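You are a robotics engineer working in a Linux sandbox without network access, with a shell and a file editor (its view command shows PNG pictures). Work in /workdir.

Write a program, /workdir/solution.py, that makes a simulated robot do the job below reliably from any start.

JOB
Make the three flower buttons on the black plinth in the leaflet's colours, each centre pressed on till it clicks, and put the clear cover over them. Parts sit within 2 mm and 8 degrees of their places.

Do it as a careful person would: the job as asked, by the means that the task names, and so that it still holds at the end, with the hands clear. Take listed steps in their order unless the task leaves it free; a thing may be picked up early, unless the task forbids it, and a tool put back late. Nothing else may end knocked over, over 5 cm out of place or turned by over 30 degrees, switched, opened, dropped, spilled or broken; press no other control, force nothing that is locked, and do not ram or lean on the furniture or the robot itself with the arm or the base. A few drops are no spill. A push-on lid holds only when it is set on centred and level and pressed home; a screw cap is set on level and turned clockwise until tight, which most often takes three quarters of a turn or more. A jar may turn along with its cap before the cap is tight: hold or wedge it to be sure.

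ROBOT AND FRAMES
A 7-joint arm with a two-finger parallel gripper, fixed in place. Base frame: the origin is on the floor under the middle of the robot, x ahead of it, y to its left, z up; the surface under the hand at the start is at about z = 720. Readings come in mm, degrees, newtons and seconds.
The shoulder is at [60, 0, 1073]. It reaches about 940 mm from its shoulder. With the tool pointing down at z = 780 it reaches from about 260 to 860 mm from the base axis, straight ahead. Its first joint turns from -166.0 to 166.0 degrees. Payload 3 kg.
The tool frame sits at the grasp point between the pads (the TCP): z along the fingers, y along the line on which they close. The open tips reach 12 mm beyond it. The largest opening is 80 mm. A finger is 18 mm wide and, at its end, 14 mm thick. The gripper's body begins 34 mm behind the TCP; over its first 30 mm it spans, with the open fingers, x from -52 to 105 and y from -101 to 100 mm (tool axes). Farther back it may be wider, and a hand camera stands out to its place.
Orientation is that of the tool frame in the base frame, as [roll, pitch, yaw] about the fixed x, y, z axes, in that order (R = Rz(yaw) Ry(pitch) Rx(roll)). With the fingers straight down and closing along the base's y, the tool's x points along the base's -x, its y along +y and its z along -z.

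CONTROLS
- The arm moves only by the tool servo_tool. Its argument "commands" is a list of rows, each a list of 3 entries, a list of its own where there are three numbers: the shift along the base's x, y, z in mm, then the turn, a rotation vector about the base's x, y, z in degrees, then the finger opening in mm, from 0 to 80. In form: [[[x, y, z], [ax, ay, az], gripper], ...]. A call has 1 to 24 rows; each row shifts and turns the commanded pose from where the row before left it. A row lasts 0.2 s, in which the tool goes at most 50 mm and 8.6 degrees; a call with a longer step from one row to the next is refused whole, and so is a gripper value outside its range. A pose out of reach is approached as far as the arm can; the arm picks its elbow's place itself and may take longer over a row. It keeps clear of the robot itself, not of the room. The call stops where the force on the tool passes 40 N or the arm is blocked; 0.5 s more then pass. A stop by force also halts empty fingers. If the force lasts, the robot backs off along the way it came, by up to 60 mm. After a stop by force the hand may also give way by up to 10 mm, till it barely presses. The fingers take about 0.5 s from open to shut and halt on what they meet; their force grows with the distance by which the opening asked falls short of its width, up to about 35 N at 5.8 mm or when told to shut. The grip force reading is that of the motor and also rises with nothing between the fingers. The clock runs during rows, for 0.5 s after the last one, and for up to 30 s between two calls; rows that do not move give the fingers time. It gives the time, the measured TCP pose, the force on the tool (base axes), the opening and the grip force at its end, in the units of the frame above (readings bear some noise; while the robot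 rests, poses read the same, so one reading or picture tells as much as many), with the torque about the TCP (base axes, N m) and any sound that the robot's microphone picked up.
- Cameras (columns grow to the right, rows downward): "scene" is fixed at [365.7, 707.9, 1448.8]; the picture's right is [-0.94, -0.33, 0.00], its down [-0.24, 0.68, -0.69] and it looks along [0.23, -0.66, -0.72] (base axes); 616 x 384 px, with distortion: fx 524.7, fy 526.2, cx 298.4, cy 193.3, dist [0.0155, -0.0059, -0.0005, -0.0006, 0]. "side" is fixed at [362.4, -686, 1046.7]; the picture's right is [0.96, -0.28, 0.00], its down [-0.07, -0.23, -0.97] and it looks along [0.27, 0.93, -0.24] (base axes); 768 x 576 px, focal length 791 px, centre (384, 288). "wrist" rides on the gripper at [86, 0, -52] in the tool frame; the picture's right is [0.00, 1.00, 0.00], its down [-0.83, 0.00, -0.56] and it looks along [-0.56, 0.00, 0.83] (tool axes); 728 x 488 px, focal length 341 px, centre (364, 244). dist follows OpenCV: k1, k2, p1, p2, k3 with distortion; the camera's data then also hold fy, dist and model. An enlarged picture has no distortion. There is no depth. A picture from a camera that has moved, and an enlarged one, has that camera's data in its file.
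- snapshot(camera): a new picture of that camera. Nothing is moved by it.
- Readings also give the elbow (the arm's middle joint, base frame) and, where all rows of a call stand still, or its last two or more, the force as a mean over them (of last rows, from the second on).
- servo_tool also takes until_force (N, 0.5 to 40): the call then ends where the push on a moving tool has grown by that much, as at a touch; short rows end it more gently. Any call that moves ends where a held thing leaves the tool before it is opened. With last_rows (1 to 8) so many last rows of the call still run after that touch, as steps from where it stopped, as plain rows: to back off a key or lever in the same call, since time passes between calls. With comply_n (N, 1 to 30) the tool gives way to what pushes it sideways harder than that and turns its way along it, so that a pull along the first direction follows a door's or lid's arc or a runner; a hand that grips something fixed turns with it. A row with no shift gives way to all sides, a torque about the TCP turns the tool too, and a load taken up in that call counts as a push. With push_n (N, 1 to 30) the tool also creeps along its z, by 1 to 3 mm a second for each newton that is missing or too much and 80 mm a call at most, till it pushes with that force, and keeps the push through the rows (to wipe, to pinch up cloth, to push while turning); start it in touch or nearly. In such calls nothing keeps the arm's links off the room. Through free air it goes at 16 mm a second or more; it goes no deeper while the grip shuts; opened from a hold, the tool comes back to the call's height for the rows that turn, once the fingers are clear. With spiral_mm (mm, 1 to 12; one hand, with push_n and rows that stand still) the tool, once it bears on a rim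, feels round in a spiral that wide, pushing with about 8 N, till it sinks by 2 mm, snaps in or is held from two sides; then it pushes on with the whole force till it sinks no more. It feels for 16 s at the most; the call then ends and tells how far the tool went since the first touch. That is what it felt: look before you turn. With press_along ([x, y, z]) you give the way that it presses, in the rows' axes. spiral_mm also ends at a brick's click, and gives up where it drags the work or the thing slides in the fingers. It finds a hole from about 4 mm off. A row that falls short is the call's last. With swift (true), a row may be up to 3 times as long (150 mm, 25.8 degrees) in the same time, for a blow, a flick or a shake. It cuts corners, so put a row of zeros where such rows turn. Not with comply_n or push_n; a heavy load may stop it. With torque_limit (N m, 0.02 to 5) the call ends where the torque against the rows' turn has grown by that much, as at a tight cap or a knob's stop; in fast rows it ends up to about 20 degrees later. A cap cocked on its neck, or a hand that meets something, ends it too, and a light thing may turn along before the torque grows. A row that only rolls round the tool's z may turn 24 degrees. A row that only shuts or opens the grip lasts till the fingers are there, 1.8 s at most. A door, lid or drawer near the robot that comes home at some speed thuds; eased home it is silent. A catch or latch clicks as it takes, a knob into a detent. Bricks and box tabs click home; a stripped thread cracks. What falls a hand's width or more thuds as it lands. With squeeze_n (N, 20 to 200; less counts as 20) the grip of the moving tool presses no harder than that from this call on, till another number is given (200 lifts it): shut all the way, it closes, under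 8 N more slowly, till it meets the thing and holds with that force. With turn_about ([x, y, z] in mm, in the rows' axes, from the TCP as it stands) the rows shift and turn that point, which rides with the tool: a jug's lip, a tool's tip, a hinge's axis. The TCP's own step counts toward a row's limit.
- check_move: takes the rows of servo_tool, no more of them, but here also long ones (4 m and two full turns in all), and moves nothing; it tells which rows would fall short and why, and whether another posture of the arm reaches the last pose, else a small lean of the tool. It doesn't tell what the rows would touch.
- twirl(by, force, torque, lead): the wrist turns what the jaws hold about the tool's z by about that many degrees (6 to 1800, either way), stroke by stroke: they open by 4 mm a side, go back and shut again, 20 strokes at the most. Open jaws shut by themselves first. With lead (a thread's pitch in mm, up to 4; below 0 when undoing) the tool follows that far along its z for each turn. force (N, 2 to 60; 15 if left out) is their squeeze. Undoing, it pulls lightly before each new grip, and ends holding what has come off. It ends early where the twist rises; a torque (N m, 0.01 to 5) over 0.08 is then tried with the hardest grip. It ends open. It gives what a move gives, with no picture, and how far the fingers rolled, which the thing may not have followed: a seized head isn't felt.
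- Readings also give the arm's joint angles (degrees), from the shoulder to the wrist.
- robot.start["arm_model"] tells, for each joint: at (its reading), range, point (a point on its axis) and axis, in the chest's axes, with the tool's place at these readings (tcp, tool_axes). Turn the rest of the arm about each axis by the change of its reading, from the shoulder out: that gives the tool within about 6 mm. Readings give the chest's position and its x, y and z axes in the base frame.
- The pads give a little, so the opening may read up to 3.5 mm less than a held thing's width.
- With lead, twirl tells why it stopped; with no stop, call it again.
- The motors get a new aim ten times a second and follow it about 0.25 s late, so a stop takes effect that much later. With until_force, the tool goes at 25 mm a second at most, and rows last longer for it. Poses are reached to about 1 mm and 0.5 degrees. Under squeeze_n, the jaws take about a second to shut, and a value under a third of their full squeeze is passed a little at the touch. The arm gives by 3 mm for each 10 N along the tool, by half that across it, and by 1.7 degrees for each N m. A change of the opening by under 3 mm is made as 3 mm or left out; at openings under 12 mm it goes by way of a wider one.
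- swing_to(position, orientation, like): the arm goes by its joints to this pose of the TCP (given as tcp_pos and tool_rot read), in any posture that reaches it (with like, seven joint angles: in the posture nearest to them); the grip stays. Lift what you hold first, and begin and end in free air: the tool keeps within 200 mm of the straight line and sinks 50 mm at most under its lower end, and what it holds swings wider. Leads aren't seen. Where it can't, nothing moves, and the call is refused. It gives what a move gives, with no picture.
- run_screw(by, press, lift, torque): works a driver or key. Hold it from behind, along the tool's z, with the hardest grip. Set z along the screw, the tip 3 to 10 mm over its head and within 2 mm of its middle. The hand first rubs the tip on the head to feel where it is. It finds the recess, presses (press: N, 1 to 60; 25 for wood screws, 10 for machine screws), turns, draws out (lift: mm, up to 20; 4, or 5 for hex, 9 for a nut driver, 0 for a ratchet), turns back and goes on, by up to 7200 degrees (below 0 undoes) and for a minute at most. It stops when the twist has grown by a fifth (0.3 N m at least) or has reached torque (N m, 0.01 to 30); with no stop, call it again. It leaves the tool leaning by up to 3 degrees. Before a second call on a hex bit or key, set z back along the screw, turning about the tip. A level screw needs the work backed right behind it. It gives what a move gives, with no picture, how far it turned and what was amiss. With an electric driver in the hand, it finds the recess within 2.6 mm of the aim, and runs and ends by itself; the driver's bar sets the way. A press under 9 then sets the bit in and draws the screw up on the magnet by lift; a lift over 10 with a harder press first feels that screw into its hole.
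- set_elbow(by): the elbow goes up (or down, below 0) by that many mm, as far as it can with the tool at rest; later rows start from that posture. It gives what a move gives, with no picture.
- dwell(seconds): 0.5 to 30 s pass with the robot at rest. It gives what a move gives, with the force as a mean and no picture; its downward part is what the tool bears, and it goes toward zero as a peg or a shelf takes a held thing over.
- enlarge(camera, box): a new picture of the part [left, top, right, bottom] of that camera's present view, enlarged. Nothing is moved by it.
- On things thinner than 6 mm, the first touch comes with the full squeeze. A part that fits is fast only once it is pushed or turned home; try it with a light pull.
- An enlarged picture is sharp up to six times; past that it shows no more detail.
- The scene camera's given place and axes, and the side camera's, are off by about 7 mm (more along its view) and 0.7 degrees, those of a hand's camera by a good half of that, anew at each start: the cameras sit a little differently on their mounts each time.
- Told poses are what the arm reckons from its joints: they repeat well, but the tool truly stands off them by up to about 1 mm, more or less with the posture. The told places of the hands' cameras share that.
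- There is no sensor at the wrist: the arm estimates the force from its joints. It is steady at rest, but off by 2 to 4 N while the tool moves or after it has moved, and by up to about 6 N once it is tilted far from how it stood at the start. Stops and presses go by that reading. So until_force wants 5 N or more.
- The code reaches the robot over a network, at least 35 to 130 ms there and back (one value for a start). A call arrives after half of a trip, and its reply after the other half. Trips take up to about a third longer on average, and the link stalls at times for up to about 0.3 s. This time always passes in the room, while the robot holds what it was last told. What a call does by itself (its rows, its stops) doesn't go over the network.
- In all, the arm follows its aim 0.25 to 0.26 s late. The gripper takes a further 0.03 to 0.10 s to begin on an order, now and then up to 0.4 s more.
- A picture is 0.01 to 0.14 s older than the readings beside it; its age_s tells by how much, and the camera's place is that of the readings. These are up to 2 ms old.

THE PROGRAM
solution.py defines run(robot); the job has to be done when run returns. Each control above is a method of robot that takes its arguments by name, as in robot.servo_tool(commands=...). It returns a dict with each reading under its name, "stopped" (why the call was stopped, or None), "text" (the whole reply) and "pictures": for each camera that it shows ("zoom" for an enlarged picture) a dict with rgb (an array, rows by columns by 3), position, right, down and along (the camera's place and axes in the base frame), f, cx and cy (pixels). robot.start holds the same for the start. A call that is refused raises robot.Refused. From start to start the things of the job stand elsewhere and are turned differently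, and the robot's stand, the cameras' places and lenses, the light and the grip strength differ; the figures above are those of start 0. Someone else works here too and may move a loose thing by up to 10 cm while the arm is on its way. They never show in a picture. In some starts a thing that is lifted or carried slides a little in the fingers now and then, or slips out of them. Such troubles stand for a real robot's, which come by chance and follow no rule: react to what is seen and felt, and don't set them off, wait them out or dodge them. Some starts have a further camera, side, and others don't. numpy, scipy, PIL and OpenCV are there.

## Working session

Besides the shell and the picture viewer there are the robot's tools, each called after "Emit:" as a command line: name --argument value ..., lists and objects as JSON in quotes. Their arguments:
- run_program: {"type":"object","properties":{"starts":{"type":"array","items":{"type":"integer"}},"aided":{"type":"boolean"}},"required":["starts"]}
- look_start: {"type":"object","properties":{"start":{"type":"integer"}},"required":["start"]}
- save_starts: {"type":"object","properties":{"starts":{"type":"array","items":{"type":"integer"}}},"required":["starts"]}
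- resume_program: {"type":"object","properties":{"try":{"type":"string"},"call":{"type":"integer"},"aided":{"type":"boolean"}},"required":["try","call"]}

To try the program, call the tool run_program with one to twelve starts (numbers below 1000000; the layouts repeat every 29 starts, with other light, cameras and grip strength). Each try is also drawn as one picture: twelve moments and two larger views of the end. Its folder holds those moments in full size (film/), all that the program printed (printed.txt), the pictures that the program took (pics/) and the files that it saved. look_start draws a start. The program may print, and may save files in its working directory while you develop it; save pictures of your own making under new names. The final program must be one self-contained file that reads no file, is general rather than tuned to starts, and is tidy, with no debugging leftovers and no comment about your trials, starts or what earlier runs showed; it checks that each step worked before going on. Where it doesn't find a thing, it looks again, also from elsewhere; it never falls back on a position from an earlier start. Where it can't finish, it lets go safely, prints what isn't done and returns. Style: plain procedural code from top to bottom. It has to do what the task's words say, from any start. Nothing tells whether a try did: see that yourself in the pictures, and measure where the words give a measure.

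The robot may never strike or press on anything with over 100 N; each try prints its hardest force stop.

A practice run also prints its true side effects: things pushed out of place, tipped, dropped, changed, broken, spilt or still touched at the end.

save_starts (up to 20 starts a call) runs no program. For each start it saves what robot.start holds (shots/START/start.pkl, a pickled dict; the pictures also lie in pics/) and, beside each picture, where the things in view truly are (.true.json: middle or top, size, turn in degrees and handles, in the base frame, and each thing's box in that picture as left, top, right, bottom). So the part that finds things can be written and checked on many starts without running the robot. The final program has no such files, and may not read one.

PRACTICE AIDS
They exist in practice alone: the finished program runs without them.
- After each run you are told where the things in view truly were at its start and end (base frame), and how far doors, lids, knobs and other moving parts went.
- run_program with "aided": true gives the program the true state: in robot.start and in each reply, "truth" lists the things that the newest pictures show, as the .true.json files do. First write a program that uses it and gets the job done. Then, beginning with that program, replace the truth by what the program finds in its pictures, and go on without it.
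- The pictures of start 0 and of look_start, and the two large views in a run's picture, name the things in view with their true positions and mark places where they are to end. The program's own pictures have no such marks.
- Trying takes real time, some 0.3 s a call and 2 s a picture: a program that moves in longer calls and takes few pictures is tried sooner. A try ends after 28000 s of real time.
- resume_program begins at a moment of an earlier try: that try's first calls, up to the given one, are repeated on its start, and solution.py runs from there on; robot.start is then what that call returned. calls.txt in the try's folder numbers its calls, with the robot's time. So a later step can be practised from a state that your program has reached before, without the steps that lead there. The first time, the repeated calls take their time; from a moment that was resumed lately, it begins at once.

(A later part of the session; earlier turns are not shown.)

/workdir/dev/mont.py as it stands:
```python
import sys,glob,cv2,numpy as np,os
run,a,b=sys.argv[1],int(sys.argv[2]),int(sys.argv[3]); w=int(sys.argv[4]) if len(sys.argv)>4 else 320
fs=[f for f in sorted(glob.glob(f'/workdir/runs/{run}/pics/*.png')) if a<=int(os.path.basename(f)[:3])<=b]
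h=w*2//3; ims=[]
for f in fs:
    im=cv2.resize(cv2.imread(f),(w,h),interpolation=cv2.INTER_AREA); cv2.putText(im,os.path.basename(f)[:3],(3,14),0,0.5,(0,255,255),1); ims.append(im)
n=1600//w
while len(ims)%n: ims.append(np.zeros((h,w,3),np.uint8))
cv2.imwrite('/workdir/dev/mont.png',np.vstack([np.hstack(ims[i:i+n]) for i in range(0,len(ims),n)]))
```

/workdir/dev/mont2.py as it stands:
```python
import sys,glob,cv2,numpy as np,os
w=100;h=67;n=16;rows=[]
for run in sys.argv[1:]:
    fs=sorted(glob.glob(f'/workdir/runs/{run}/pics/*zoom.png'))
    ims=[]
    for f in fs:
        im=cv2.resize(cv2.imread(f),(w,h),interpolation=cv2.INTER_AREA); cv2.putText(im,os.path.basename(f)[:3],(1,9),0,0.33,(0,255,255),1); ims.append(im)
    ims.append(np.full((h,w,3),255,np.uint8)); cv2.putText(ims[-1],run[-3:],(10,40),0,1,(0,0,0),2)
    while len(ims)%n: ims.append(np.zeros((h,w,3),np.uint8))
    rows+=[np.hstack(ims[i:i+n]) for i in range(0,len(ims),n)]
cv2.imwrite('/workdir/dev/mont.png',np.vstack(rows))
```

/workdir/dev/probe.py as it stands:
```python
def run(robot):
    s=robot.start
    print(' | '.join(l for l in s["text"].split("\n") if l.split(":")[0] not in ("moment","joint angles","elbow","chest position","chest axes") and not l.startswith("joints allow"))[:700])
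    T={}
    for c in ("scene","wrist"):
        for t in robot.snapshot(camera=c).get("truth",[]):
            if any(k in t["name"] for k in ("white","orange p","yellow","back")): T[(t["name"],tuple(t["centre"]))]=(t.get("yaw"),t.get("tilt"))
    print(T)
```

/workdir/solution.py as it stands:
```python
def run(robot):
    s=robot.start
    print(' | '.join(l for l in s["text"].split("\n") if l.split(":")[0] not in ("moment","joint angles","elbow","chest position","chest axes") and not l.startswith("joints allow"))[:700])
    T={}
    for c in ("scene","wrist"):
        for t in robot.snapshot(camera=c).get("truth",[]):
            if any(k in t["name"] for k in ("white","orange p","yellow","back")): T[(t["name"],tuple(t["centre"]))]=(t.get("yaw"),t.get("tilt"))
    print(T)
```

Emit:
resume_program --try "068_start160" --call 168 --aided true

```text
start 160: the program ran to its end; ended at 240 s after 2 calls; force stops 0; side effects: fl small0 is still touched; picture: runs/069_start160/film.png
truly, at the start (base frame, mm): sample plinth middle [709.0, -8.0, 733.0], turned -93.0 degrees; button back middle [840.0, 18.0, 730.0], turned -171.0 degrees; large orange petal ring middle [734.0, 237.0, 742.0], turned -83.0 degrees; small white petal ring middle [818.0, 177.0, 742.0], turned -52.0 degrees; button back middle [809.0, -193.0, 730.0], turned -170.0 degrees; large pink petal ring middle [809.0, 246.0, 742.0], turned -66.0 degrees; small yellow petal ring middle [669.0, 159.0, 742.0], turned -35.0 degrees; button back middle [856.0, -102.0, 730.0], turned 114.0 degrees; large green petal ring middle [661.0, 228.0, 742.0], turned -49.0 degrees; small red petal ring middle [744.0, 168.0, 742.0], turned -18.0 degrees; clear cover middle [540.0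, -29.0, 737.0], turned -77.0 degrees; button centre middle [466.0, -103.0, 725.0], turned -65.0 degrees; button centre middle [628.0, -194.0, 725.0], turned -65.0 degrees; button centre middle [549.0, -182.0, 725.0], turned -46.0 degrees; peg board middle [738.0, 204.0, 733.0], turned -83.0 degrees
truly, at the end (base frame, mm): sample plinth middle [709.0, -8.0, 733.0], turned -93.0 degrees; button back middle [705.0, -62.0, 751.0], turned -173.0 degrees; large orange petal ring middle [707.0, 59.0, 758.0], turned -45.0 degrees; small white petal ring middle [707.0, 61.0, 761.0], turned -8.0 degrees; button back middle [709.0, -8.0, 751.0], turned -141.0 degrees; large pink petal ring middle [710.0, -8.0, 751.0], turned -22.0 degrees; small yellow petal ring middle [669.0, 159.0, 742.0], turned -35.0 degrees; button back middle [707.0, 60.0, 757.0], turned 131.0 degrees; large green petal ring middle [706.0, -62.0, 751.0], turned 52.0 degrees; small red petal ring middle [744.0, 168.0, 742.0], turned -18.0 degrees; clear cover middle [540.0, -29.0, 737.0], turned -77.0 degrees; button centre middle [466.0, -103.0, 725.0], turned -65.0 degrees; button centre middle [628.0, -194.0, 725.0], turned -65.0 degrees; button centre middle [549.0, -182.0, 725.0], turned -46.0 degrees; peg board middle [738.0, 204.0, 733.0], turned -83.0 degrees; parts rail middle [715.0, -145.0, 729.0], turned 0.0 degrees
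t: 239.8 | tcp_pos: [712.2, 47.3, 779.4] | tool_rot: [179.2, -0.6, -111.3] | ft_force: [-1.7, 0.2, 0.6] | opening: 0.0 | finger_force: 26.8 | stopped in row 2: the held thing left the tool; the commanded pose is now the measured one
{('button back', (705.0, -62.0, 751.0)): (-173.0, 0), ('large orange petal ring', (707.0, 59.0, 758.0)): (-45.0, 21), ('small white petal ring', (707.0, 61.0, 761.0)): (-8.0, 21), ('button back', (709.0, -8.0, 751.0)): (-141.0, 0), ('small yellow petal ring', (669.0, 159.0, 742.0)): (-35.0, 0), ('button back', (707.0, 60.0, 757.0)): (131.0, 21)}
```

Emit:
resume_program --try "068_start160" --call 169 --aided true

```text
start 160: the program ran to its end; ended at 241 s after 2 calls; force stops 0; side effects: fl small0 is still touched; picture: runs/070_start160/film.png
truly, at the start (base frame, mm): sample plinth middle [709.0, -8.0, 733.0], turned -93.0 degrees; button back middle [840.0, 18.0, 730.0], turned -171.0 degrees; large orange petal ring middle [734.0, 237.0, 742.0], turned -83.0 degrees; small white petal ring middle [818.0, 177.0, 742.0], turned -52.0 degrees; button back middle [809.0, -193.0, 730.0], turned -170.0 degrees; large pink petal ring middle [809.0, 246.0, 742.0], turned -66.0 degrees; small yellow petal ring middle [669.0, 159.0, 742.0], turned -35.0 degrees; button back middle [856.0, -102.0, 730.0], turned 114.0 degrees; large green petal ring middle [661.0, 228.0, 742.0], turned -49.0 degrees; small red petal ring middle [744.0, 168.0, 742.0], turned -18.0 degrees; clear cover middle [540.0, -29.0, 737.0], turned -77.0 degrees; button centre middle [466.0, -103.0, 725.0], turned -65.0 degrees; button centre middle [628.0, -194.0, 725.0], turned -65.0 degrees; button centre middle [549.0, -182.0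, 725.0], turned -46.0 degrees; peg board middle [738.0, 204.0, 733.0], turned -83.0 degrees
truly, at the end (base frame, mm): sample plinth middle [709.0, -8.0, 733.0], turned -93.0 degrees; large orange petal ring middle [713.0, 46.0, 751.0], turned -21.0 degrees; small white petal ring middle [713.0, 48.0, 784.0], turned 15.0 degrees; button back middle [709.0, -8.0, 751.0], turned -141.0 degrees; large pink petal ring middle [710.0, -8.0, 751.0], turned -22.0 degrees; small yellow petal ring middle [669.0, 159.0, 742.0], turned -35.0 degrees; button back middle [712.0, 47.0, 751.0], turned 122.0 degrees; large green petal ring middle [706.0, -62.0, 751.0], turned 51.0 degrees; small red petal ring middle [744.0, 168.0, 742.0], turned -18.0 degrees; clear cover middle [540.0, -29.0, 737.0], turned -77.0 degrees; button centre middle [466.0, -103.0, 725.0], turned -65.0 degrees; button centre middle [628.0, -194.0, 725.0], turned -65.0 degrees; button centre middle [549.0, -182.0, 725.0], turned -46.0 degrees; peg board middle [738.0, 204.0, 733.0], turned -83.0 degrees; parts rail middle [715.0, -145.0, 729.0], turned 0.0 degrees; leaflet middle [986.0, 24.0, 853.0], turned -89.0 degrees
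t: 241.1 | tcp_pos: [711.0, 48.3, 793.5] | tool_rot: [179.3, -0.6, -111.3] | ft_force: [-0.4, 1.2, -0.5] | opening: 27.1 | finger_force: 34.3
{('large orange petal ring', (713.0, 46.0, 751.0)): (-21.0, 0), ('small white petal ring', (713.0, 48.0, 784.0)): (15.0, 1), ('button back', (709.0, -8.0, 751.0)): (-141.0, 0), ('small yellow petal ring', (669.0, 159.0, 742.0)): (-35.0, 0), ('button back', (712.0, 47.0, 751.0)): (122.0, 0)}
```

Emit:
resume_program --try "068_start160" --call 170 --aided true

```text
start 160: the program ran to its end; ended at 242 s after 2 calls; force stops 0; side effects: none; picture: runs/071_start160/film.png
truly, at the start (base frame, mm): sample plinth middle [709.0, -8.0, 733.0], turned -93.0 degrees; button back middle [840.0, 18.0, 730.0], turned -171.0 degrees; large orange petal ring middle [734.0, 237.0, 742.0], turned -83.0 degrees; small white petal ring middle [818.0, 177.0, 742.0], turned -52.0 degrees; button back middle [809.0, -193.0, 730.0], turned -170.0 degrees; large pink petal ring middle [809.0, 246.0, 742.0], turned -66.0 degrees; small yellow petal ring middle [669.0, 159.0, 742.0], turned -35.0 degrees; button back middle [856.0, -102.0, 730.0], turned 114.0 degrees; large green petal ring middle [661.0, 228.0, 742.0], turned -49.0 degrees; small red petal ring middle [744.0, 168.0, 742.0], turned -18.0 degrees; clear cover middle [540.0, -29.0, 737.0], turned -77.0 degrees; button centre middle [466.0, -103.0, 725.0], turned -65.0 degrees; button centre middle [628.0, -194.0, 725.0], turned -65.0 degrees; button centre middle [549.0, -182.0, 725.0], turned -46.0 degrees; peg board middle [738.0, 204.0, 733.0], turned -83.0 degrees
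truly, at the end (base frame, mm): sample plinth middle [709.0, -8.0, 733.0], turned -93.0 degrees; large orange petal ring middle [713.0, 46.0, 751.0], turned -21.0 degrees; small white petal ring middle [713.0, 47.0, 754.0], turned 15.0 degrees; button back middle [709.0, -8.0, 751.0], turned -141.0 degrees; large pink petal ring middle [710.0, -8.0, 751.0], turned -22.0 degrees; small yellow petal ring middle [669.0, 159.0, 742.0], turned -35.0 degrees; button back middle [712.0, 47.0, 751.0], turned 122.0 degrees; large green petal ring middle [706.0, -62.0, 751.0], turned 51.0 degrees; small red petal ring middle [744.0, 168.0, 742.0], turned -18.0 degrees; clear cover middle [540.0, -29.0, 737.0], turned -77.0 degrees; button centre middle [466.0, -103.0, 725.0], turned -65.0 degrees; button centre middle [628.0, -194.0, 725.0], turned -65.0 degrees; button centre middle [549.0, -182.0, 725.0], turned -46.0 degrees; peg board middle [738.0, 204.0, 733.0], turned -83.0 degrees; parts rail middle [715.0, -145.0, 729.0], turned 0.0 degrees; leaflet middle [986.0, 24.0, 853.0], turned -89.0 degrees
t: 242.3 | tcp_pos: [711.0, 48.3, 793.4] | tool_rot: [179.3, -0.6, -111.3] | ft_force: [0.0, 1.3, -0.6] | mean force: [-0.09, 1.29, -0.5] | opening: 35.2 | finger_force: 0.0
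{('large orange petal ring', (713.0, 46.0, 751.0)): (-21.0, 0), ('small white petal ring', (713.0, 47.0, 754.0)): (15.0, 0), ('button back', (709.0, -8.0, 751.0)): (-141.0, 0), ('small yellow petal ring', (669.0, 159.0, 742.0)): (-35.0, 0), ('button back', (712.0, 47.0, 751.0)): (122.0, 0)}
```

```bash
cd /workdir; cp dev/final_065.py solution.py
cd dev; sed -n '/^def see_plinth/,/^def insert/p' p5_job.py | cut -c1-145; grep -n "^def " p5_job.py | awk -F'[ (]' '{printf "%s ", $2}'
```

```text
def see_plinth():
    """Look at the plinth, which is easily pushed, from where the hand is: whether it is still there. If not, survey anew."""
    views = look_at("plinth", state["plinth"], 4.0)
    rings = {seat: seated_fit(views, "large", proper_pose("large", seat)) for kind, seat in state["built"] if kind == "back"}
    state["turns"] = {seat: turned_from(state["plinth"], pose) for seat, (score, pose) in rings.items() if score > LEAST_AGREEMENT["large"]}
    guesses = [state["plinth"] @ turn(z=yaw) for yaw in (-3.0, -1.5, 0.0, 1.5, 3.0)]
    pose = best_fit(views, "plinth", guesses, 5.0, (3.0, 3.0, 3.0, 0.02, 0.02, 1.0))[1]
    if agreement(views, "seats", pose) < LEAST_AGREEMENT["seats"]:
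        state["plinth checked"] = False
        survey()
        return False
    state["heights"].append(np.clip(pose[2, 3], TABLE + PLINTH_TOP - 2.5, TABLE + PLINTH_TOP + 2.5))
    stand_plinth(fit(views, "plinth", at_height(pose, np.mean(state["heights"])), (3.0, 3.0, 0.01, 0.02, 0.02, 1.0)))
    return True


# ---------------------------------------------------------------- picking up

# Per kind: the width between the pads, how much wider they come in, and the fingertips' level in the part's frame.
GRIPS = {"back": (7.0, 8.0, 1.3), "large": (39.7, 10.0, -3.5), "small": (28.3, 10.0, -2.6),
         "centre": (15.0, 7.0, 1.0), "cover": (57.0, 13.0, -10.0)}
HOVER = 32.0


def lowest_tip(tool, width):
    return apply(tool, [(x, y * width / 2, TIP) for x in (-9.0, 9.0) for y in (-1, 1)])[:, 2].min()


def pitched(heading, pitch, place=(0.0, 0.0, 0.0)):
    """A tool pose that leans about the line on which the fingers close; above 0 the hand camera goes up."""
    return tool_pose(place, heading, pitch * direction(heading + 90.0))


def grasp_pose(thing, heading, pitch, aside):
    """The tool with its pads about the part's axis and its lowest fingertip at the proper level; the angles are in the part's frame."""
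    kind = thing["kind"]
    width, _, level = GRIPS[kind]
    # With a leaning tool, the low centre is only reached by the pads' lower corner.
    aside += {"cover": 12.0, "centre": np.sign(pitch) * np.clip(0.14 * (abs(pitch) - 12.0), 0.0, 3.0)}.get(kind, 0.0)
    local = pitched(heading, pitch) @ shift(aside, 0, -8.0)
    if kind in PETALS:
        offset, radius = PETALS[kind]
        level -= 3.0 * np.sin(np.radians(abs(pitch)))
        local = local @ shift(y=np.sign(np.cos(np.radians(5 * bearing(local[:3, 1])))) * (offset + radius - width / 2))
    return thing["pose"] @ shift(z=level - lowest_tip(local, width)) @ local


def clutter_cost(tool, opening, thing):
    """A cost for low parts of the hand over anything but bare table."""
    cost, weights = 0.0, (30.0, 30.0) if thing["fallen"] else (8.0, 12.0 * (thing["kind"] in ("back", "centre")))
    for points, weight in zip((BODY_POINTS, finger_points(opening)), weights):
        points = apply(tool, points)
        low = np.clip((TABLE + 36.0 - points[:, 2]) / 15.0, 0.0, 1.0) * (np.hypot(*(points - thing["pose"][:3, 3])[:, :2].T) > 18.0)
        over = low * on_map(state["clutter"], points)
        cost += weight * (0.5 * over.max() + over.sum() / (low.sum() + 1.0))
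    return cost


def best_option(options, opening):
    """Of options (cost, tool pose, thing, plan) the plan that, all told, suits the hand best; None if it reaches none."""
    ranked = []
    for cost, tool, thing, plan in options:
        heading = tool_angles(tool)[0]
        near = [other for other in state["blocked"] if apart(tool, other) < 25.0]
        blocked = sum(abs(wrapped(heading - tool_angles(other)[0], 180.0)) < 20.0 for other in near)
        ranked.append((cost + awkwardness(tool) + 8.0 * blocked, tool, thing, plan))
    least, best = np.inf, None
    for cost, tool, thing, plan in sorted(ranked, key=lambda option: option[0]):
        if cost < least and leaflet_gap(tool) > 5.0:
            gap = clearance(tool, opening, thing["pose"])
            cost += 2.0 * max(5.0 - gap, 0.0) + 30.0 * (gap < 0.5) + clutter_cost(tool, opening, thing)
            if cost < least and (tilt_of(tool) < 32.0 or reachable(*poses_between(state["tool"], tool, 150.0, 40.0))):
                least, best = cost, plan
    return best


def plan_grasp(thing):
    """The best heading, pitch and shift aside to take the thing with, or None."""
    kind, options = thing["kind"], []
    headings = (0.0, 180.0) if kind == "cover" else np.arange(18.0, 360.0, 36.0) if kind in PETALS else np.arange(0.0, 360.0, 7.5)
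    pitches = (0.0,) if kind == "cover" else np.arange(-35.0, 36.0, 5.0)
    for plan in product(headings, pitches, (0.0, -4.0, 4.0) if thing["fallen"] and kind not in PETALS else (0.0,)):
        tool = grasp_pose(thing, *plan)
        options.append((abs(plan[1]) / 3.0 + abs(plan[2]) + 15.0 * abs(tool[2, 1]), tool, thing, plan))
    return best_option(options, sum(GRIPS[kind][:2]))


def draw_nearer(thing):
    """Slide the cover toward the robot with the fingertips on its top, till the hand has room to take it."""
    pose = thing["pose"]
    inward = -np.sign(pose[:3, 1] @ pose[:3, 3]) * unit(pose[:3, 1] * [1, 1, 0])
    distance = 8.0 + next((d for d in range(5, 80, 5) if plan_grasp({**thing, "pose": shift(*d * inward) @ pose})), 80.0)
    options = []
    for heading, sign in ((bearing(-inward), -1.0), (bearing(inward), 1.0)):
        for pitch in np.arange(0.0, 26.0, 5.0):
            tool = pitched(heading, sign * pitch)
            tool = shift(*pose[:3, 3] - [0, 0, lowest_tip(tool, 80.0)] - apply(tool, [0, 0, TIP]) * [1, 1, 0]) @ tool
            options.append((awkwardness(tool) + pitch / 5.0 + 2.0 * max(10.0 - clearance(tool, 80.0, pose), 0.0), tool))
    cost, tool = min(options, key=lambda option: option[0])
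    if np.isfinite(cost) and travel(shift(z=HOVER) @ tool, 80.0):
        there = agreement(look_at("cover", pose), "cover", pose) > 0.15
        if there and move(shift(z=5.0) @ tool, step=10.0) and lower(shift(z=-5.0) @ tool, 1.0) > 1.0:
            move(shift(*distance * inward) @ state["tool"], step=3.0, push_n=8.0, press_along=[0.0, 0.0, -1.0])
            thing["pose"] = shift(*distance * inward) @ pose
        rise(HOVER)


def let_go():
    state["load"] = NO_LOAD
    set_grip(state["width"] + 7.0)


def grasp(thing, views, aim, width):
    """Shut the fingers on the thing, in the tool pose that aim gives for it: its pose in the tool frame, or None."""
    kind, closing = thing["kind"], aim(thing)[:3, 1]
    above = shift(*HOVER * unit([0, 0, 1.0] - closing[2] * closing))
    if not travel(above @ aim(thing), width + GRIPS[kind][1]):
        state["blocked"].append(aim(thing))
        return None
    close_views = look_at(kind, thing["pose"])
    score, pose = best_fit(close_views, kind, [thing["pose"]], 2.0, np.minimum(thing["slack"], 1.0))
    if score < 0.6 * LEAST_AGREEMENT[kind]:
        # Missed twice from close by, it lies in some other way.
        thing.update(fallen=thing["fallen"] or thing.get("doubted", False), doubted=True)
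        return None
    thing["pose"] = fit(views[-2:] + close_views, kind, pose, thing["slack"], (0.8, 0.5, 0.4), thing["pose"])
    tool, state["width"] = aim(thing), width
    settle(above @ tool, 0.5)
    # A ring that lies flat is taken with the fingertips on what it lies on.
    if lower(tool, 5.0) > (-GRIPS[kind][2] - 0.3 if kind in PETALS else 1.5) and lowest_tip(state["tool"], width) > TABLE + 0.8:
        state["blocked"].append(tool)
        thing["cramped"] = thing["fallen"] and kind != "cover" and thing["pose"][2, 3] < TABLE + PLINTH_TOP
        move(above @ tool, step=15.0)
        return None
    set_grip(0.0)
    if not width - 4.0 < state["opening"] < width + 3.5:
        thing["fallen"] = True
        let_go()
        move(above @ tool, step=15.0)
        return None
    held = inverse(tool) @ thing["pose"]
    held[0:3:2, 3] = (inverse(state["tool"]) @ thing["pose"])[0:3:2, 3]
    state["load"] = apply(held, corners_of(kind))
    state["things"] = [other for other in state["things"] if other is not thing]
    return held


def pick(thing, views, floor=-np.inf):
    """Take hold of the part as it is to be set, with the fingertips over a floor: its pose in the tool frame, or None."""
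    plan, width = plan_grasp(thing), GRIPS[thing["kind"]][0]

    def aim(thing):
        tool = grasp_pose(thing, *plan)
        return shift(z=max(floor - lowest_tip(tool, width), 0.0)) @ tool

    if plan is None and thing["kind"] == "cover":
        draw_nearer(thing)
    return plan and grasp(thing, views, aim, width)


def leave(thing, pose):
    """Open the hand and go up, and remember that the part lies somehow near this pose, or near where it was lost."""
    thing.update(pose=pose if holding() else shift(*state["dropped"]), fallen=True)
    state["things"].insert(0, thing)
    let_go()
    rise(HOVER, 10.0)


def set_down(thing, held, pose):
    """Put the held part down in this pose."""
    tool = pose @ inverse(held)
    if holding() and travel(shift(z=20.0) @ tool):
        lower(tool)
    leave(thing, pose)


# ---------------------------------------------------------------- freeing a fallen part and turning it over

# At the last pitch the hand camera keeps the part off the table. Only a ring, which has to pass the upright, is let go so.
PITCHES = (0.0, 14.0, -11.0, 28.0, -22.0, 42.0, -33.0, 53.0, -52.0)


def crowding(spot, radius):
    """A cost for anything but bare table within the radius of a spot."""
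    room = min(distance_to([[*spot[:2], TABLE + 10.0]], *obstacle) for obstacle in obstacles())
    return max(radius - room, 0.0) / 5.0 + 30.0 * round_about(state["clutter"], shift(*spot), 0.0, 0.3 * radius, 0.6 * radius).mean()


def drag_clear(thing):
    """Slide a part that lies too near to other things into the open, or a leaning cover downhill, with the shut fingertips on its top."""
    points, options = apply(thing["pose"], corners_of(thing["kind"])), []
    ways, length, band, doubt = direction(np.arange(0.0, 360.0, 15.0)), 45.0, 1.5, 2.5
    if thing["kind"] == "cover":
        ways, length, band, doubt = [unit(thing["pose"][:3, 2] * [1, 1, 0])], 22.0, 20.0, 6.0
    top = points[points[:, 2] > points[:, 2].max() - band].mean(0)
    for way in ways:
        cost = sum(crowding(thing["pose"][:3, 3] + distance * way, 30.0) for distance in (10.0, 25.0, 40.0, 55.0))
        for heading, ahead in product(range(0, 360, 15), (0.0, 5.0)):
            tool = tool_pose(top + [0, 0, TIP] + ahead * way, heading)
            options.append((cost + ahead / 2 + 0.1 * max(40.0 - spare_reach(shift(*length * way) @ tool), 0.0), tool, thing, (tool, way)))
    tool, way = best_option(options, 0.0) or (None, None)
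    if tool is not None and travel(shift(z=HOVER) @ tool, 0.0):
        if -4.5 < lower(shift(z=-6.0) @ tool, 3.0) - 6.0 < doubt:
            move(shift(*length * way) @ state["tool"], step=3.0, push_n=6.0, press_along=[0.0, 0.0, -1.0])
        else:
            state["blocked"].append(tool)
        rise(HOVER)


def span_of(thing, heading):
    """The part's width for fingers with this heading, and the middle between the two places where they meet it."""
    kind = thing["kind"]
    profile = CENTRE_PROFILE if kind == "centre" else DISC_PROFILE + SHANK_PROFILE + POST_PROFILE
    points = apply(thing["pose"], ring_outline(np.array([0, 0, 1000.0]), kind)[:, :3] if kind in PETALS else revolved(profile))
    across = points @ direction(heading + 90.0)
    return np.ptp(across), (points[across < across.min() + 0.2].mean(0) + points[across > across.max() - 0.2].mean(0)) / 2


def rim_grasp_pose(thing, heading, pitch):
    """The tool with its pads' lower corner across the part's rim and the fingertips just over what it lies on."""
    (width, middle), floor = span_of(thing, heading), apply(thing["pose"], corners_of(thing["kind"]))[:, 2].min()
    inset = min(middle[2] - floor + 0.5, 6.0)
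    tool = pitched(heading, pitch, middle) @ shift((9.0 - inset) * np.clip(pitch / 40.0, -1.0, 1.0), 0, inset - TIP)
    return shift(z=max(min(floor + 1.5, middle[2] - 2.0) - lowest_tip(tool, width), 0.0)) @ tool


def turn_over(thing, views):
    """Take a part that lies the wrong way up, and put it on bare table turned as far toward upright as the hand can lean."""
    kind, axis, options = thing["kind"], thing["pose"][:3, 2], []
    first = bearing(thing["pose"][:3, 0] if abs(axis[2]) > 0.96 else axis)
    for plan in product(first + np.arange(0.0, 360.0, 36.0 if kind in PETALS else 18.0), PITCHES[:-1]):
        tool = rim_grasp_pose(thing, *plan)
        upward = [(pitched(plan[0], pitch) @ inverse(tool))[2, :3] @ axis for pitch in (PITCHES if kind in PETALS else PITCHES[:-1])]
        slants = np.degrees(np.arccos(np.minimum(upward, 0.75 if kind in PETALS else 0.96)))
        options.append((slants.min() / (1.5 if kind in PETALS else 4.0), tool, thing, (plan, PITCHES[np.argmin(slants)])))
    plan, pitch = best_option(options, span_of(thing, first)[0] + GRIPS[kind][1]) or (None, None)
    held = plan and grasp(thing, views, lambda thing: rim_grasp_pose(thing, *plan), span_of(thing, plan[0])[0])
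    if held is None:
        return
    state["turned"].append((kind, thing["colour"]))
    rise(12.0, 4.0)
    options, hand = [], np.vstack([BODY_POINTS, finger_points(state["width"]), state["load"]])
    for x, y in product(np.arange(-150.0, 151.0, 50.0), repeat=2):
        spot = state["middle"] + [x, y, 0]
        crowded = crowding(spot, 70.0)
        for heading in range(0, 360, 30):
            tool = pitched(heading, pitch, spot)
            tool = shift(z=TABLE + 1.0 - apply(tool, hand)[:, 2].min()) @ tool
            cost = crowded + apart(tool, state["tool"]) / 100.0 + max(60.0 - spare_reach(tool), 0.0) / 10.0
            options.append((cost, tool, {**thing, "pose": tool @ held}, tool @ held))
    pose = best_option(options, state["width"] + 7.0)
    set_down(thing, held, thing["pose"] if pose is None else pose)


# ---------------------------------------------------------------- setting the parts

# Per kind: how far over its seat it first meets its guide, and the height over the plinth that the fingertips keep there.
ENTRY = {"back": 6.0, "large": 11.0, "small": 8.0, "centre": 5.0, "cover": 6.0}
FLOOR = {"back": 3.5, "large": 0.7, "small": 6.7, "centre": 9.5, "cover": 0.0}
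NEAR = 2.5
IN_HAND = {"back": (1.5, 0.5, 1.5, 1.0, 6.0, 1.0), "large": (1.0, 0.5, 1.5, 2.0, 5.0, 2.0), "small": (1.0, 0.5, 1.5, 2.0, 5.0, 2.0),
           "centre": (1.0, 0.3, 0.5, 0.3, 0.5, 0.3), "cover": (2.0, 0.3, 1.0, 0.2, 2.0, 0.2)}


def plan_seat(kind, held, seat):
    """Of the turns in which the part is rightly seated, the one that suits the hand best."""
    costs = {}
    for yaw in range(0, 360, {"large": 72, "small": 72, "cover": 180}.get(kind, 10)):
        goal = proper_pose(kind, seat) @ turn(z=yaw)
        tool = goal @ inverse(held)
        costs[yaw] = awkwardness(tool) + 2.0 * max(6.0 - clearance(tool, GRIPS[kind][0] + 7.0, goal), 0.0)
    return min(costs, key=costs.get)


def see_held(kind, held):
    """Look at the part in the fingers, where it may have slid or swung: its pose in the tool frame, or None if unseen."""
    views = [from_tool(view) for view in look_at(kind, state["tool"] @ held, 10.0)]
    pitch = bearing(-held[2::-2, 2]) * (kind == "back")
    guesses = [nudged(held, [0, 0, sunk, 0, angle, 0]) for sunk in ((0.0,) if kind == "centre" else (0.0, 3.0, 6.0))
               for angle in {0.0, -pitch / 2, -pitch}]
    score, pose = best_fit(views, "bare centre" if kind == "centre" else kind, guesses, (6.0, 0.6), IN_HAND[kind])
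    # The fingers hide a ring's sides, so its distance from the camera is better known from where it was taken.
    if kind in PETALS:
        pose = fit(views, kind, pose, IN_HAND[kind], (0.8, 0.5, 0.4), held)
    return pose if score > 0.33 else None


def see_seat(kind, seat):
    """Look at the plinth and at the seat's post: the part's proper pose, or None if the plinth is gone."""
    if not see_plinth():
        return None
    goal, post = proper_pose(kind, seat), proper_pose("back", seat)
    if kind not in ("back", "cover"):
        score, post = best_fit(look(apply(post, [[0, 0, 8.0]]), 12.0), "post", [post], 2.0, (0.5, 0.5, 0.05, 0.1, 0.1, 0.1))
        if score > 0.45:
            goal[:2, 3] = post[:2, 3]
    return goal


def press_home(seat):
    """Push the centre down till it has clicked and bears firmly: whether it clicked."""
    for _ in range(10):
        if state["force"][2] > (13.0 if seat in state["clicked"] else 26.0) or not servo([np.array([0, 0, -1.5, 0, 0, 0])]):
            break
    return seat in state["clicked"]


def insert(kind, goal, held, feeling):
guesses_for looks_right inspect views_round face_down search locate stand_plinth check_plinth turned_from seated_fit see_plinth lowest_tip pitched grasp_pose clutter_cost best_option plan_grasp draw_nearer let_go grasp pick leave set_down crowding drag_clear span_of rim_grasp_pose turn_over plan_seat see_held see_seat press_home insert sits_right place on_seat touch press_on turn_ring finish_on_seat begin add_part cover_down uncover flower_right build withdraw run 
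```

```bash
cd /workdir/dev; sed -n '1,/^def see_plinth/p' p5_job.py | cut -c1-145; grep -n "^def steps_left" -A4 p[1-5]*.py | cut -d- -f3-; sed -n '/^def on_seat/,/^def touch/p' p5_job.py
```

```text
# ---------------------------------------------------------------- looking closely

LEAST_AGREEMENT = {"back": 0.55, "large": 0.5, "small": 0.5, "centre": 0.3, "cover": 0.45, "seats": 0.33}
LEAST_SHADING = {"large": 0.016, "small": 0.007}
OTHER_SIDES = (0.0, 60.0, -50.0, 120.0)


def guesses_for(kind, pose):
    """The ways in which a thing at about this pose may rest."""
    place = shift(*pose[:3, 3])
    if kind in PETALS:
        return [place @ turn(z=yaw) for yaw in range(0, 72, 6)]
    if kind == "back":
        return [place] + [place @ turn(z=way) @ turn(y=TIPPED) for way in range(0, 360, 20)]
    return [place, place @ shift(z=10.0) @ turn(x=180.0)] if kind == "centre" else [pose @ turn(z=yaw) for yaw in range(-3, 4)]


def looks_right(views, thing, pose):
    """Whether each view shows the thing's outline at about this pose, and its colour."""
    kind = thing["kind"]
    scores = [best_fit([view], kind, [pose], 1.0, ONE_VIEW)[0] for view in views]
    return min(scores, default=0.0) > LEAST_AGREEMENT[kind] and colour_of(views, kind, pose, 1.3) == thing["colour"]


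def inspect(thing):
    """Look at the thing from above and fit it there: the views, or none if it is not in its place."""
    kind, pose = thing["kind"], thing["pose"]
    turned = OTHER_SIDES[misses_at(kind, pose) % len(OTHER_SIDES)]
    travel(viewpoint(pose[:3, 3], 130.0 if kind == "cover" else 85.0, 50.0, turned), 80.0)
    views = look_at(kind, pose, 16.0)
    pose = best_fit(views, kind, guesses_for(kind, pose), 12.0 if kind in ("centre", "cover") else 7.0, RESTING)[1]
    slack = (3.0, 3.0, 1.0, 8.0, 8.0, 8.0) if tilt_of(pose) > 10.0 else RESTING
    pose = fit(views, kind, pose, slack, (0.8, 0.5, 0.4))
    if not looks_right(views, thing, pose):
        return []
    thing.update(pose=pose, slack=slack)
    return views


def views_round(place, size, height, ahead):
    """Views of a square about the place, from three sides."""
    views = []
    for turned in (-60.0, 40.0, 140.0):
        travel(viewpoint(place, height, ahead, turned), 80.0)
        views += look(box_points(place - [size, size, 12.0], place + [size, size, 12.0], 1000.0), 0.0)
    return views


def face_down(views, thing, pose):
    """Whether a fallen ring shows its flat underside in place of its rounded top. Each turning over lowers the bar."""
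    kind = thing["kind"]
    if kind not in PETALS or any(apart(pose, proper_pose(kind, seat)) < 10.0 for seat in state["clicked"]):
        return False
    # A picture is exposed for what it shows, so a white ring may burn out unless it fills the picture.
    shading = rim_shading(views + look_at(kind, pose, 0.0), kind, pose)
    return shading is not None and shading < LEAST_SHADING[kind] * 0.7 ** state["turned"].count((kind, thing["colour"]))


def search(thing):
    """Look round the thing's last place for it, however it may lie: close views of it, or none."""
    kind, colour, place = thing["kind"], thing["colour"], np.r_[thing["pose"][:2, 3], TABLE + 22.0]
    size, heights, tried = abs(corners_of(kind)).max(), TABLE + np.arange(0.0, 50.0, 3.0) + 30.0 * (kind == "cover"), []
    known = [other["pose"] for other in state["things"] if other["kind"] == kind and other is not thing and not other["fallen"]]
    for _, rough, _ in fallen_poses(views_round(place, 90.0 + size, 170.0 + size, -25.0), kind, colour, place, 90.0, heights, 6):
        if len(tried) < 3 and all(apart(rough, other) > 12.0 for other in tried + known * (kind not in PETALS)):
            tried.append(rough)
            views = views_round(rough[:3, 3], size + 14.0, 65.0 + size, 20.0)
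            span = 24.0 if kind == "cover" else 14.0
            for _, pose, slack in fallen_poses(views, kind, colour, rough[:3, 3], span, rough[2, 3] + np.arange(-12.0, 12.1), 2)[:1]:
                if looks_right(views, thing, pose):
                    thing.update(pose=pose @ turn(x=180.0 * face_down(views, thing, pose)), slack=slack, fallen=True)
                    return views
    return []


def locate(kind, colour):
    """Find a loose part of this kind, surveying the table anew where need be: the thing and close views of it."""
    corners = [state["middle"] + [x, y, 0] for x in (-90, 90) for y in (-90, 90)]
    rim = [state["middle"] + 260.0 * direction(angle) for angle in range(0, 360, 40)]
    for attempt in range(6):
        thing = next((thing for thing in state["things"] if (thing["kind"], thing["colour"]) == (kind, colour)), None)
        if thing:
            views = [] if thing["fallen"] else inspect(thing)
            views = views or (search(thing) if thing["fallen"] or attempt else [])
            if views:
                return thing, views
            state["misses"].append((kind, thing["pose"]))
        survey()
    for place in corners + [place for place in rim if 330.0 < np.hypot(*place[:2]) < 930.0]:
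        thing = {"kind": kind, "colour": colour, "pose": shift(*place), "fallen": True}
        views = search(thing)
        if views:
            state["things"].insert(0, thing)
            return thing, views
    return None, []


def stand_plinth(pose):
    """Note where the plinth stands. One slanting view tells height from distance poorly, so its height is the mean of all."""
    state["plinth"] = shift(*pose[:2, 3], np.mean(state["heights"])) @ turn(z=bearing(pose[:3, 0]))
    state["plinth checked"] = True


def check_plinth():
    """Make sure of the plinth's place and, by its label and the parts on it, of which way round it stands."""
    for _ in range(5):
        if state["plinth checked"]:
            return True
        pose, views = state["plinth"], []
        for side in (-1, 1):
            spot = apply(pose, [0, side * 105.0, 0])
            travel(viewpoint(spot, 100.0, 86.0, bearing(-side * pose[:3, 1]) - bearing(spot)), 80.0)
            views += look_at("plinth", pose, 10.0)
        pose = best_fit(views, "plinth", guesses_for("plinth", pose) + guesses_for("plinth", pose @ turn(z=180.0)), 6.0, SQUARE)[1]
        sureness = label_side(views, pose) + agreement(views, "seats", pose) - agreement(views, "seats", pose @ turn(z=180.0))
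        pose = pose @ turn(z=180.0 * (sureness < 0))
        scores = [best_fit([view], "seats", [pose], 1.5, ONE_VIEW)[0] for view in views]
        if abs(sureness) > 0.04 and min(scores, default=0.0) > LEAST_AGREEMENT["seats"]:
            stand_plinth(pose)
        else:
            state["misses"].append(("plinth", state["plinth"]))
            survey()
    return state["plinth checked"]


def turned_from(goal, pose):
    """By how much a ring is turned against its proper pose."""
    return wrapped(bearing(pose[:3, 0]) - bearing(goal[:3, 0]), 72.0)


def seated_fit(views, kind, goal):
    """The fit of a part that lies near its proper pose, a ring turned any way: (agreement, pose)."""
    turns = range(-36, 36, 6) if kind in PETALS else [0]
    return best_fit(views, kind, [goal @ turn(z=yaw) for yaw in turns], 5.0, (1.0, 1.0, 0.3, 3.0, 3.0, 5.0))


def see_plinth():
p1_geom.py:165:def steps_left():
    return [step for step in STEPS if (step[0], step[2]) not in state["built"]]

def on_seat(thing, seat):
    """Whether the part lies on its guide, down at its seat."""
    goal, pose = proper_pose(thing["kind"], seat), thing["pose"]
    along = abs(pose[:3, 0] @ goal[:3, 0]) if thing["kind"] == "cover" else 1.0
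    return apart(goal, pose) < 5.0 and abs(pose[2, 3] - goal[2, 3]) < 3.5 and pose[2, 2] > 0.99 and along > 0.995


def touch(thing, spot, within):
```

```bash
cd /workdir
cp dev/probe.py solution.py; cd dev; cp -r . /tmp/bak68 2>/dev/null; mkdir -p bak68; cp p[1-5]_*.py debug.py bak68/; grep -n '"seats"\|"post"' p[1-4]_*.py | cut -c1-170; cat ../runs/06[4-7]_*/log.txt | grep "see_seat post" | awk '{print $6}' | sort -n | awk '{a[NR]=$1} END{print NR, a[1],a[2],a[3],a[5],a[10],a[int(NR/10)],a[int(NR/2)]}'
```

```text
p2_vision.py:241:    if kind == "post":
p2_vision.py:243:    return {"back": back_outline, "centre": centre_outline, "plinth": plinth_outline, "seats": seats_outline,
p2_vision.py:251:    edges = edges[in_picture(view, points) if kind == "fingers" else in_sight(view, points, kind in ("plinth", "seats"))]
p2_vision.py:389:    step = {"centre": 0.25, "bare centre": 0.25, "back": 0.4, "post": 0.2, "fingers": 1.0}.get(kind, 0.5)
p4_find.py:377:    if plinths and not (state["plinth checked"] and agreement(views, "seats", state["plinth"]) > 0.5):
259 0.40 0.41 0.49 0.54 0.62 0.73 0.88
```

Emit:
resume_program --try "068_start160" --call 300 --aided true

```text
start 160: the program ran to its end; ended at 535 s after 2 calls; force stops 1, the hardest at 40 N; side effects: none; picture: runs/072_start160/film.png
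truly, at the start (base frame, mm): sample plinth middle [709.0, -8.0, 733.0], turned -93.0 degrees; button back middle [840.0, 18.0, 730.0], turned -171.0 degrees; large orange petal ring middle [734.0, 237.0, 742.0], turned -83.0 degrees; small white petal ring middle [818.0, 177.0, 742.0], turned -52.0 degrees; button back middle [809.0, -193.0, 730.0], turned -170.0 degrees; large pink petal ring middle [809.0, 246.0, 742.0], turned -66.0 degrees; small yellow petal ring middle [669.0, 159.0, 742.0], turned -35.0 degrees; button back middle [856.0, -102.0, 730.0], turned 114.0 degrees; large green petal ring middle [661.0, 228.0, 742.0], turned -49.0 degrees; small red petal ring middle [744.0, 168.0, 742.0], turned -18.0 degrees; clear cover middle [540.0, -29.0, 737.0], turned -77.0 degrees; button centre middle [466.0, -103.0, 725.0], turned -65.0 degrees; button centre middle [628.0, -194.0, 725.0], turned -65.0 degrees; button centre middle [549.0, -182.0, 725.0], turned -46.0 degrees; peg board middle [738.0, 204.0, 733.0], turned -83.0 degrees
truly, at the end (base frame, mm): sample plinth middle [709.0, -8.0, 733.0], turned -93.0 degrees; large orange petal ring middle [713.0, 48.0, 751.0], turned 53.0 degrees; small white petal ring middle [712.0, 48.0, 754.0], turned 89.0 degrees; button back middle [709.0, -8.0, 751.0], turned -141.0 degrees; large pink petal ring middle [710.0, -8.0, 751.0], turned -22.0 degrees; small yellow petal ring middle [669.0, 158.0, 742.0], turned -32.0 degrees; button back middle [712.0, 47.0, 751.0], turned -154.0 degrees; large green petal ring middle [706.0, -62.0, 751.0], turned 51.0 degrees; small red petal ring middle [744.0, 168.0, 742.0], turned -18.0 degrees; clear cover middle [540.0, -29.0, 737.0], turned -77.0 degrees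; button centre middle [466.0, -103.0, 725.0], turned -65.0 degrees; button centre middle [628.0, -194.0, 725.0], turned -65.0 degrees; button centre middle [549.0, -182.0, 725.0], turned -46.0 degrees; peg board middle [738.0, 203.0, 733.0], turned -82.0 degrees; parts rail middle [715.0, -145.0, 729.0], turned 0.0 degrees; leaflet middle [986.0, 24.0, 853.0], turned -89.0 degrees
t: 534.4 | tcp_pos: [670.0, 156.5, 807.2] | tool_rot: [-179.6, 0.2, 168.3] | ft_force: [-1.4, 0.6, -0.7] | opening: 35.0 | finger_force: 0.1 | stops so far: 1, the hardest at 40 N
{('large orange petal ring', (713.0, 48.0, 751.0)): (53.0, 0), ('small white petal ring', (712.0, 48.0, 754.0)): (89.0, 0), ('button back', (709.0, -8.0, 751.0)): (-141.0, 0), ('small yellow petal ring', (669.0, 158.0, 742.0)): (-32.0, 0), ('button back', (712.0, 47.0, 751.0)): (-154.0, 0)}
```

```bash
cd /workdir; cp dev/final_065.py solution.py; cd dev; sed -n '/^def seats_outline/,/^def visible_outline/p' p2_vision.py; sed -n '/^def agreement/,/^def /p' p2_vision.py | head -24; sed -n '/^def survey/,$p' p4_find.py | head -50; cat xr.py | head -30; grep -h "see_seat post" ../runs/0[3-6]*/log.txt | awk '{print $6}' | sort -n | awk '{a[NR]=$1} END{print NR, a[1],a[2],a[3],a[5],a[10],a[20],a[40]}'
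```

```text
def seats_outline(eye):
    """On each seat the hole or the widest part, a ring as it was last seen to be turned."""
    edges = []
    for seat, x in enumerate(SEATS):
        kind = "large" if seat in state["turns"] else next((kind for kind in ("large", "back") if (kind, seat) in state["built"]), None)
        pose = shift(x, 0, SEATED.get(kind, 0.0)) @ turn(z=state["turns"].get(seat, 0.0))
        own = outline(kind, apply(inverse(pose), eye)) if kind else circle(HOLE_RADIUS, 0.0, 36, -1.0)
        edges.append(np.c_[apply(pose, own[:, :3]), own[:, 3:6] @ pose[:3, :3].T, own[:, 6]])
    return np.vstack(edges)


def plinth_outline(eye):
    """The seats, and the step's upper edges where no part hides them."""
    step = rectangle(STEP[0], STEP[1], 0.0, 3.0)
    for seat, x in enumerate(SEATS):
        if ("large", seat) in state["built"]:
            step = step[~behind_cylinder(step[:, :3] - [x, 0, 0], eye - [x, 0, 0], 21.0, 3.0, 10.0)]
    return np.vstack([step, seats_outline(eye)])


def cover_outline(eye):
    """The rounded box, which is lighter than what lies behind it, and the inner edge of its rim."""
    half_x, half_y, height = COVER
    rings = [(ROUNDING * np.cos(angle), ROUNDING * (np.sin(angle) - 1.0)) for angle in np.linspace(0, np.pi / 2, 5)] + [(ROUNDING, -height)]
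    corner = np.vstack([radius * direction(np.linspace(0, 90, 5)) + [half_x - ROUNDING, half_y - ROUNDING, z] for radius, z in rings])
    surface = np.vstack([corner * [x, y, 1] for x in (1, -1) for y in (1, -1)])
    return np.vstack([silhouette(surface, eye, 200, 1.0), rectangle(half_x - WALL, half_y - WALL, -height, 5.0)])


def fingers_outline(eye):
    """Edges of the fully open fingers, in the tool frame."""
    one = np.vstack([line(start, end, 0.8, trim=1.0) for start, end in FINGER_EDGES])
    return np.vstack([one, one * [1, -1, 1, 1, -1, 1, 1]])


def outline(kind, eye):
    if kind in PETALS:
        return ring_outline(eye, kind)
    if kind == "post":
        return post_outline(eye, 6.0)
    return {"back": back_outline, "centre": centre_outline, "plinth": plinth_outline, "seats": seats_outline,
            "cover": cover_outline, "bare centre": bare_centre_outline, "fingers": fingers_outline}[kind](eye)


def visible_outline(view, kind, pose):
def agreement(views, kind, pose):
    """From 0 to about 1: how well the pictures' edges run along the thing's outline."""
    votes, count = 0.0, 0
    for view in views:
        _, pixels, normals, signs = visible_outline(view, kind, pose)
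        if len(pixels):
            vote = (sample(field_of(view, kind, pose[:3, 3], 0.15), pixels) * doubled(normals)).sum(1)
            if kind == "cover":
                right, left = sample(tones(view, kind), pixels + np.array([-3.0, 3.0])[:, None, None] * normals)[..., 0]
                vote *= signs * (left - right) >= 0.0
            votes, count = votes + vote.sum() + 0.25 * len(vote) * (kind == "centre" and socket_sign(view, pose)), count + len(vote)
    return float(votes / max(count, 20))


def best_shift(views, kind, pose, span, step):
def survey(views=None):
    """Look over the whole table for the plinth and for the parts that are still to be used."""
    views = views or sweep()
    map_table(views)
    plinth_top = TABLE + PLINTH_TOP + SEATED["back"] * bool(state["built"])
    plinths = likeliest("plinth", find_plinths(views, top_view(views, plinth_top, "plinth")))
    if plinths and not (state["plinth checked"] and agreement(views, "seats", state["plinth"]) > 0.5):
        state.update({"plinth": plinths[0], "plinth checked": False})
    wanted = [step[:2] for step in steps_left()[holding():]]
    field = top_view(views, TABLE + RING_ON_PEG, "large")
    found = {("back", None): likeliest("back", find_backs(top_view(views, TABLE + BACK_FOOT, "back")))[:wanted.count(("back", None))],
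             ("cover", None): likeliest("cover", find_covers(top_view(views, TABLE + COVER[2], "cover")))}
    found["centre", None] = likeliest("centre", find_centres(top_view(views, TABLE + 5.0, "centre"), found["back", None]))
    for kind in {kind for kind, _ in wanted} & set(PETALS):
        for pose in likeliest(kind, find_rings(views, field, kind)):
            found.setdefault((kind, colour_of(views, kind, pose)), []).append(pose)
    state["things"] = [{"kind": kind, "colour": colour, "pose": found[kind, colour].pop(0), "fallen": False}
                       for kind, colour in wanted if found.get((kind, colour))]



# ======== development only: resume with some steps done
_begin, _calibrate = begin, calibrate
def calibrate():
    state["built"] = [(k, s) for k, c, s in STEPS[:-1]]; state["clicked"] = {0, 1, 2}
    return _calibrate()
def begin(robot):
    robot.start = dict(robot.start)
    robot.start["pictures"] = {c: robot.snapshot(camera=c)["pictures"][c] for c in ("wrist", "scene")}
    robot.servo_tool(commands=[[[0, 0, 40], [0, 0, 0], 80]] * 4)
    robot.start.update({k: v for k, v in robot.servo_tool(commands=[[[0, 0, 0], [0, 0, 0], 80]] * 3).items() if k != "pictures"})
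    robot.start["pictures"]["wrist"] = robot.snapshot(camera="wrist")["pictures"]["wrist"]
    _begin(robot)
1121 0.01 0.01 0.01 0.02 0.10 0.29 0.49
```

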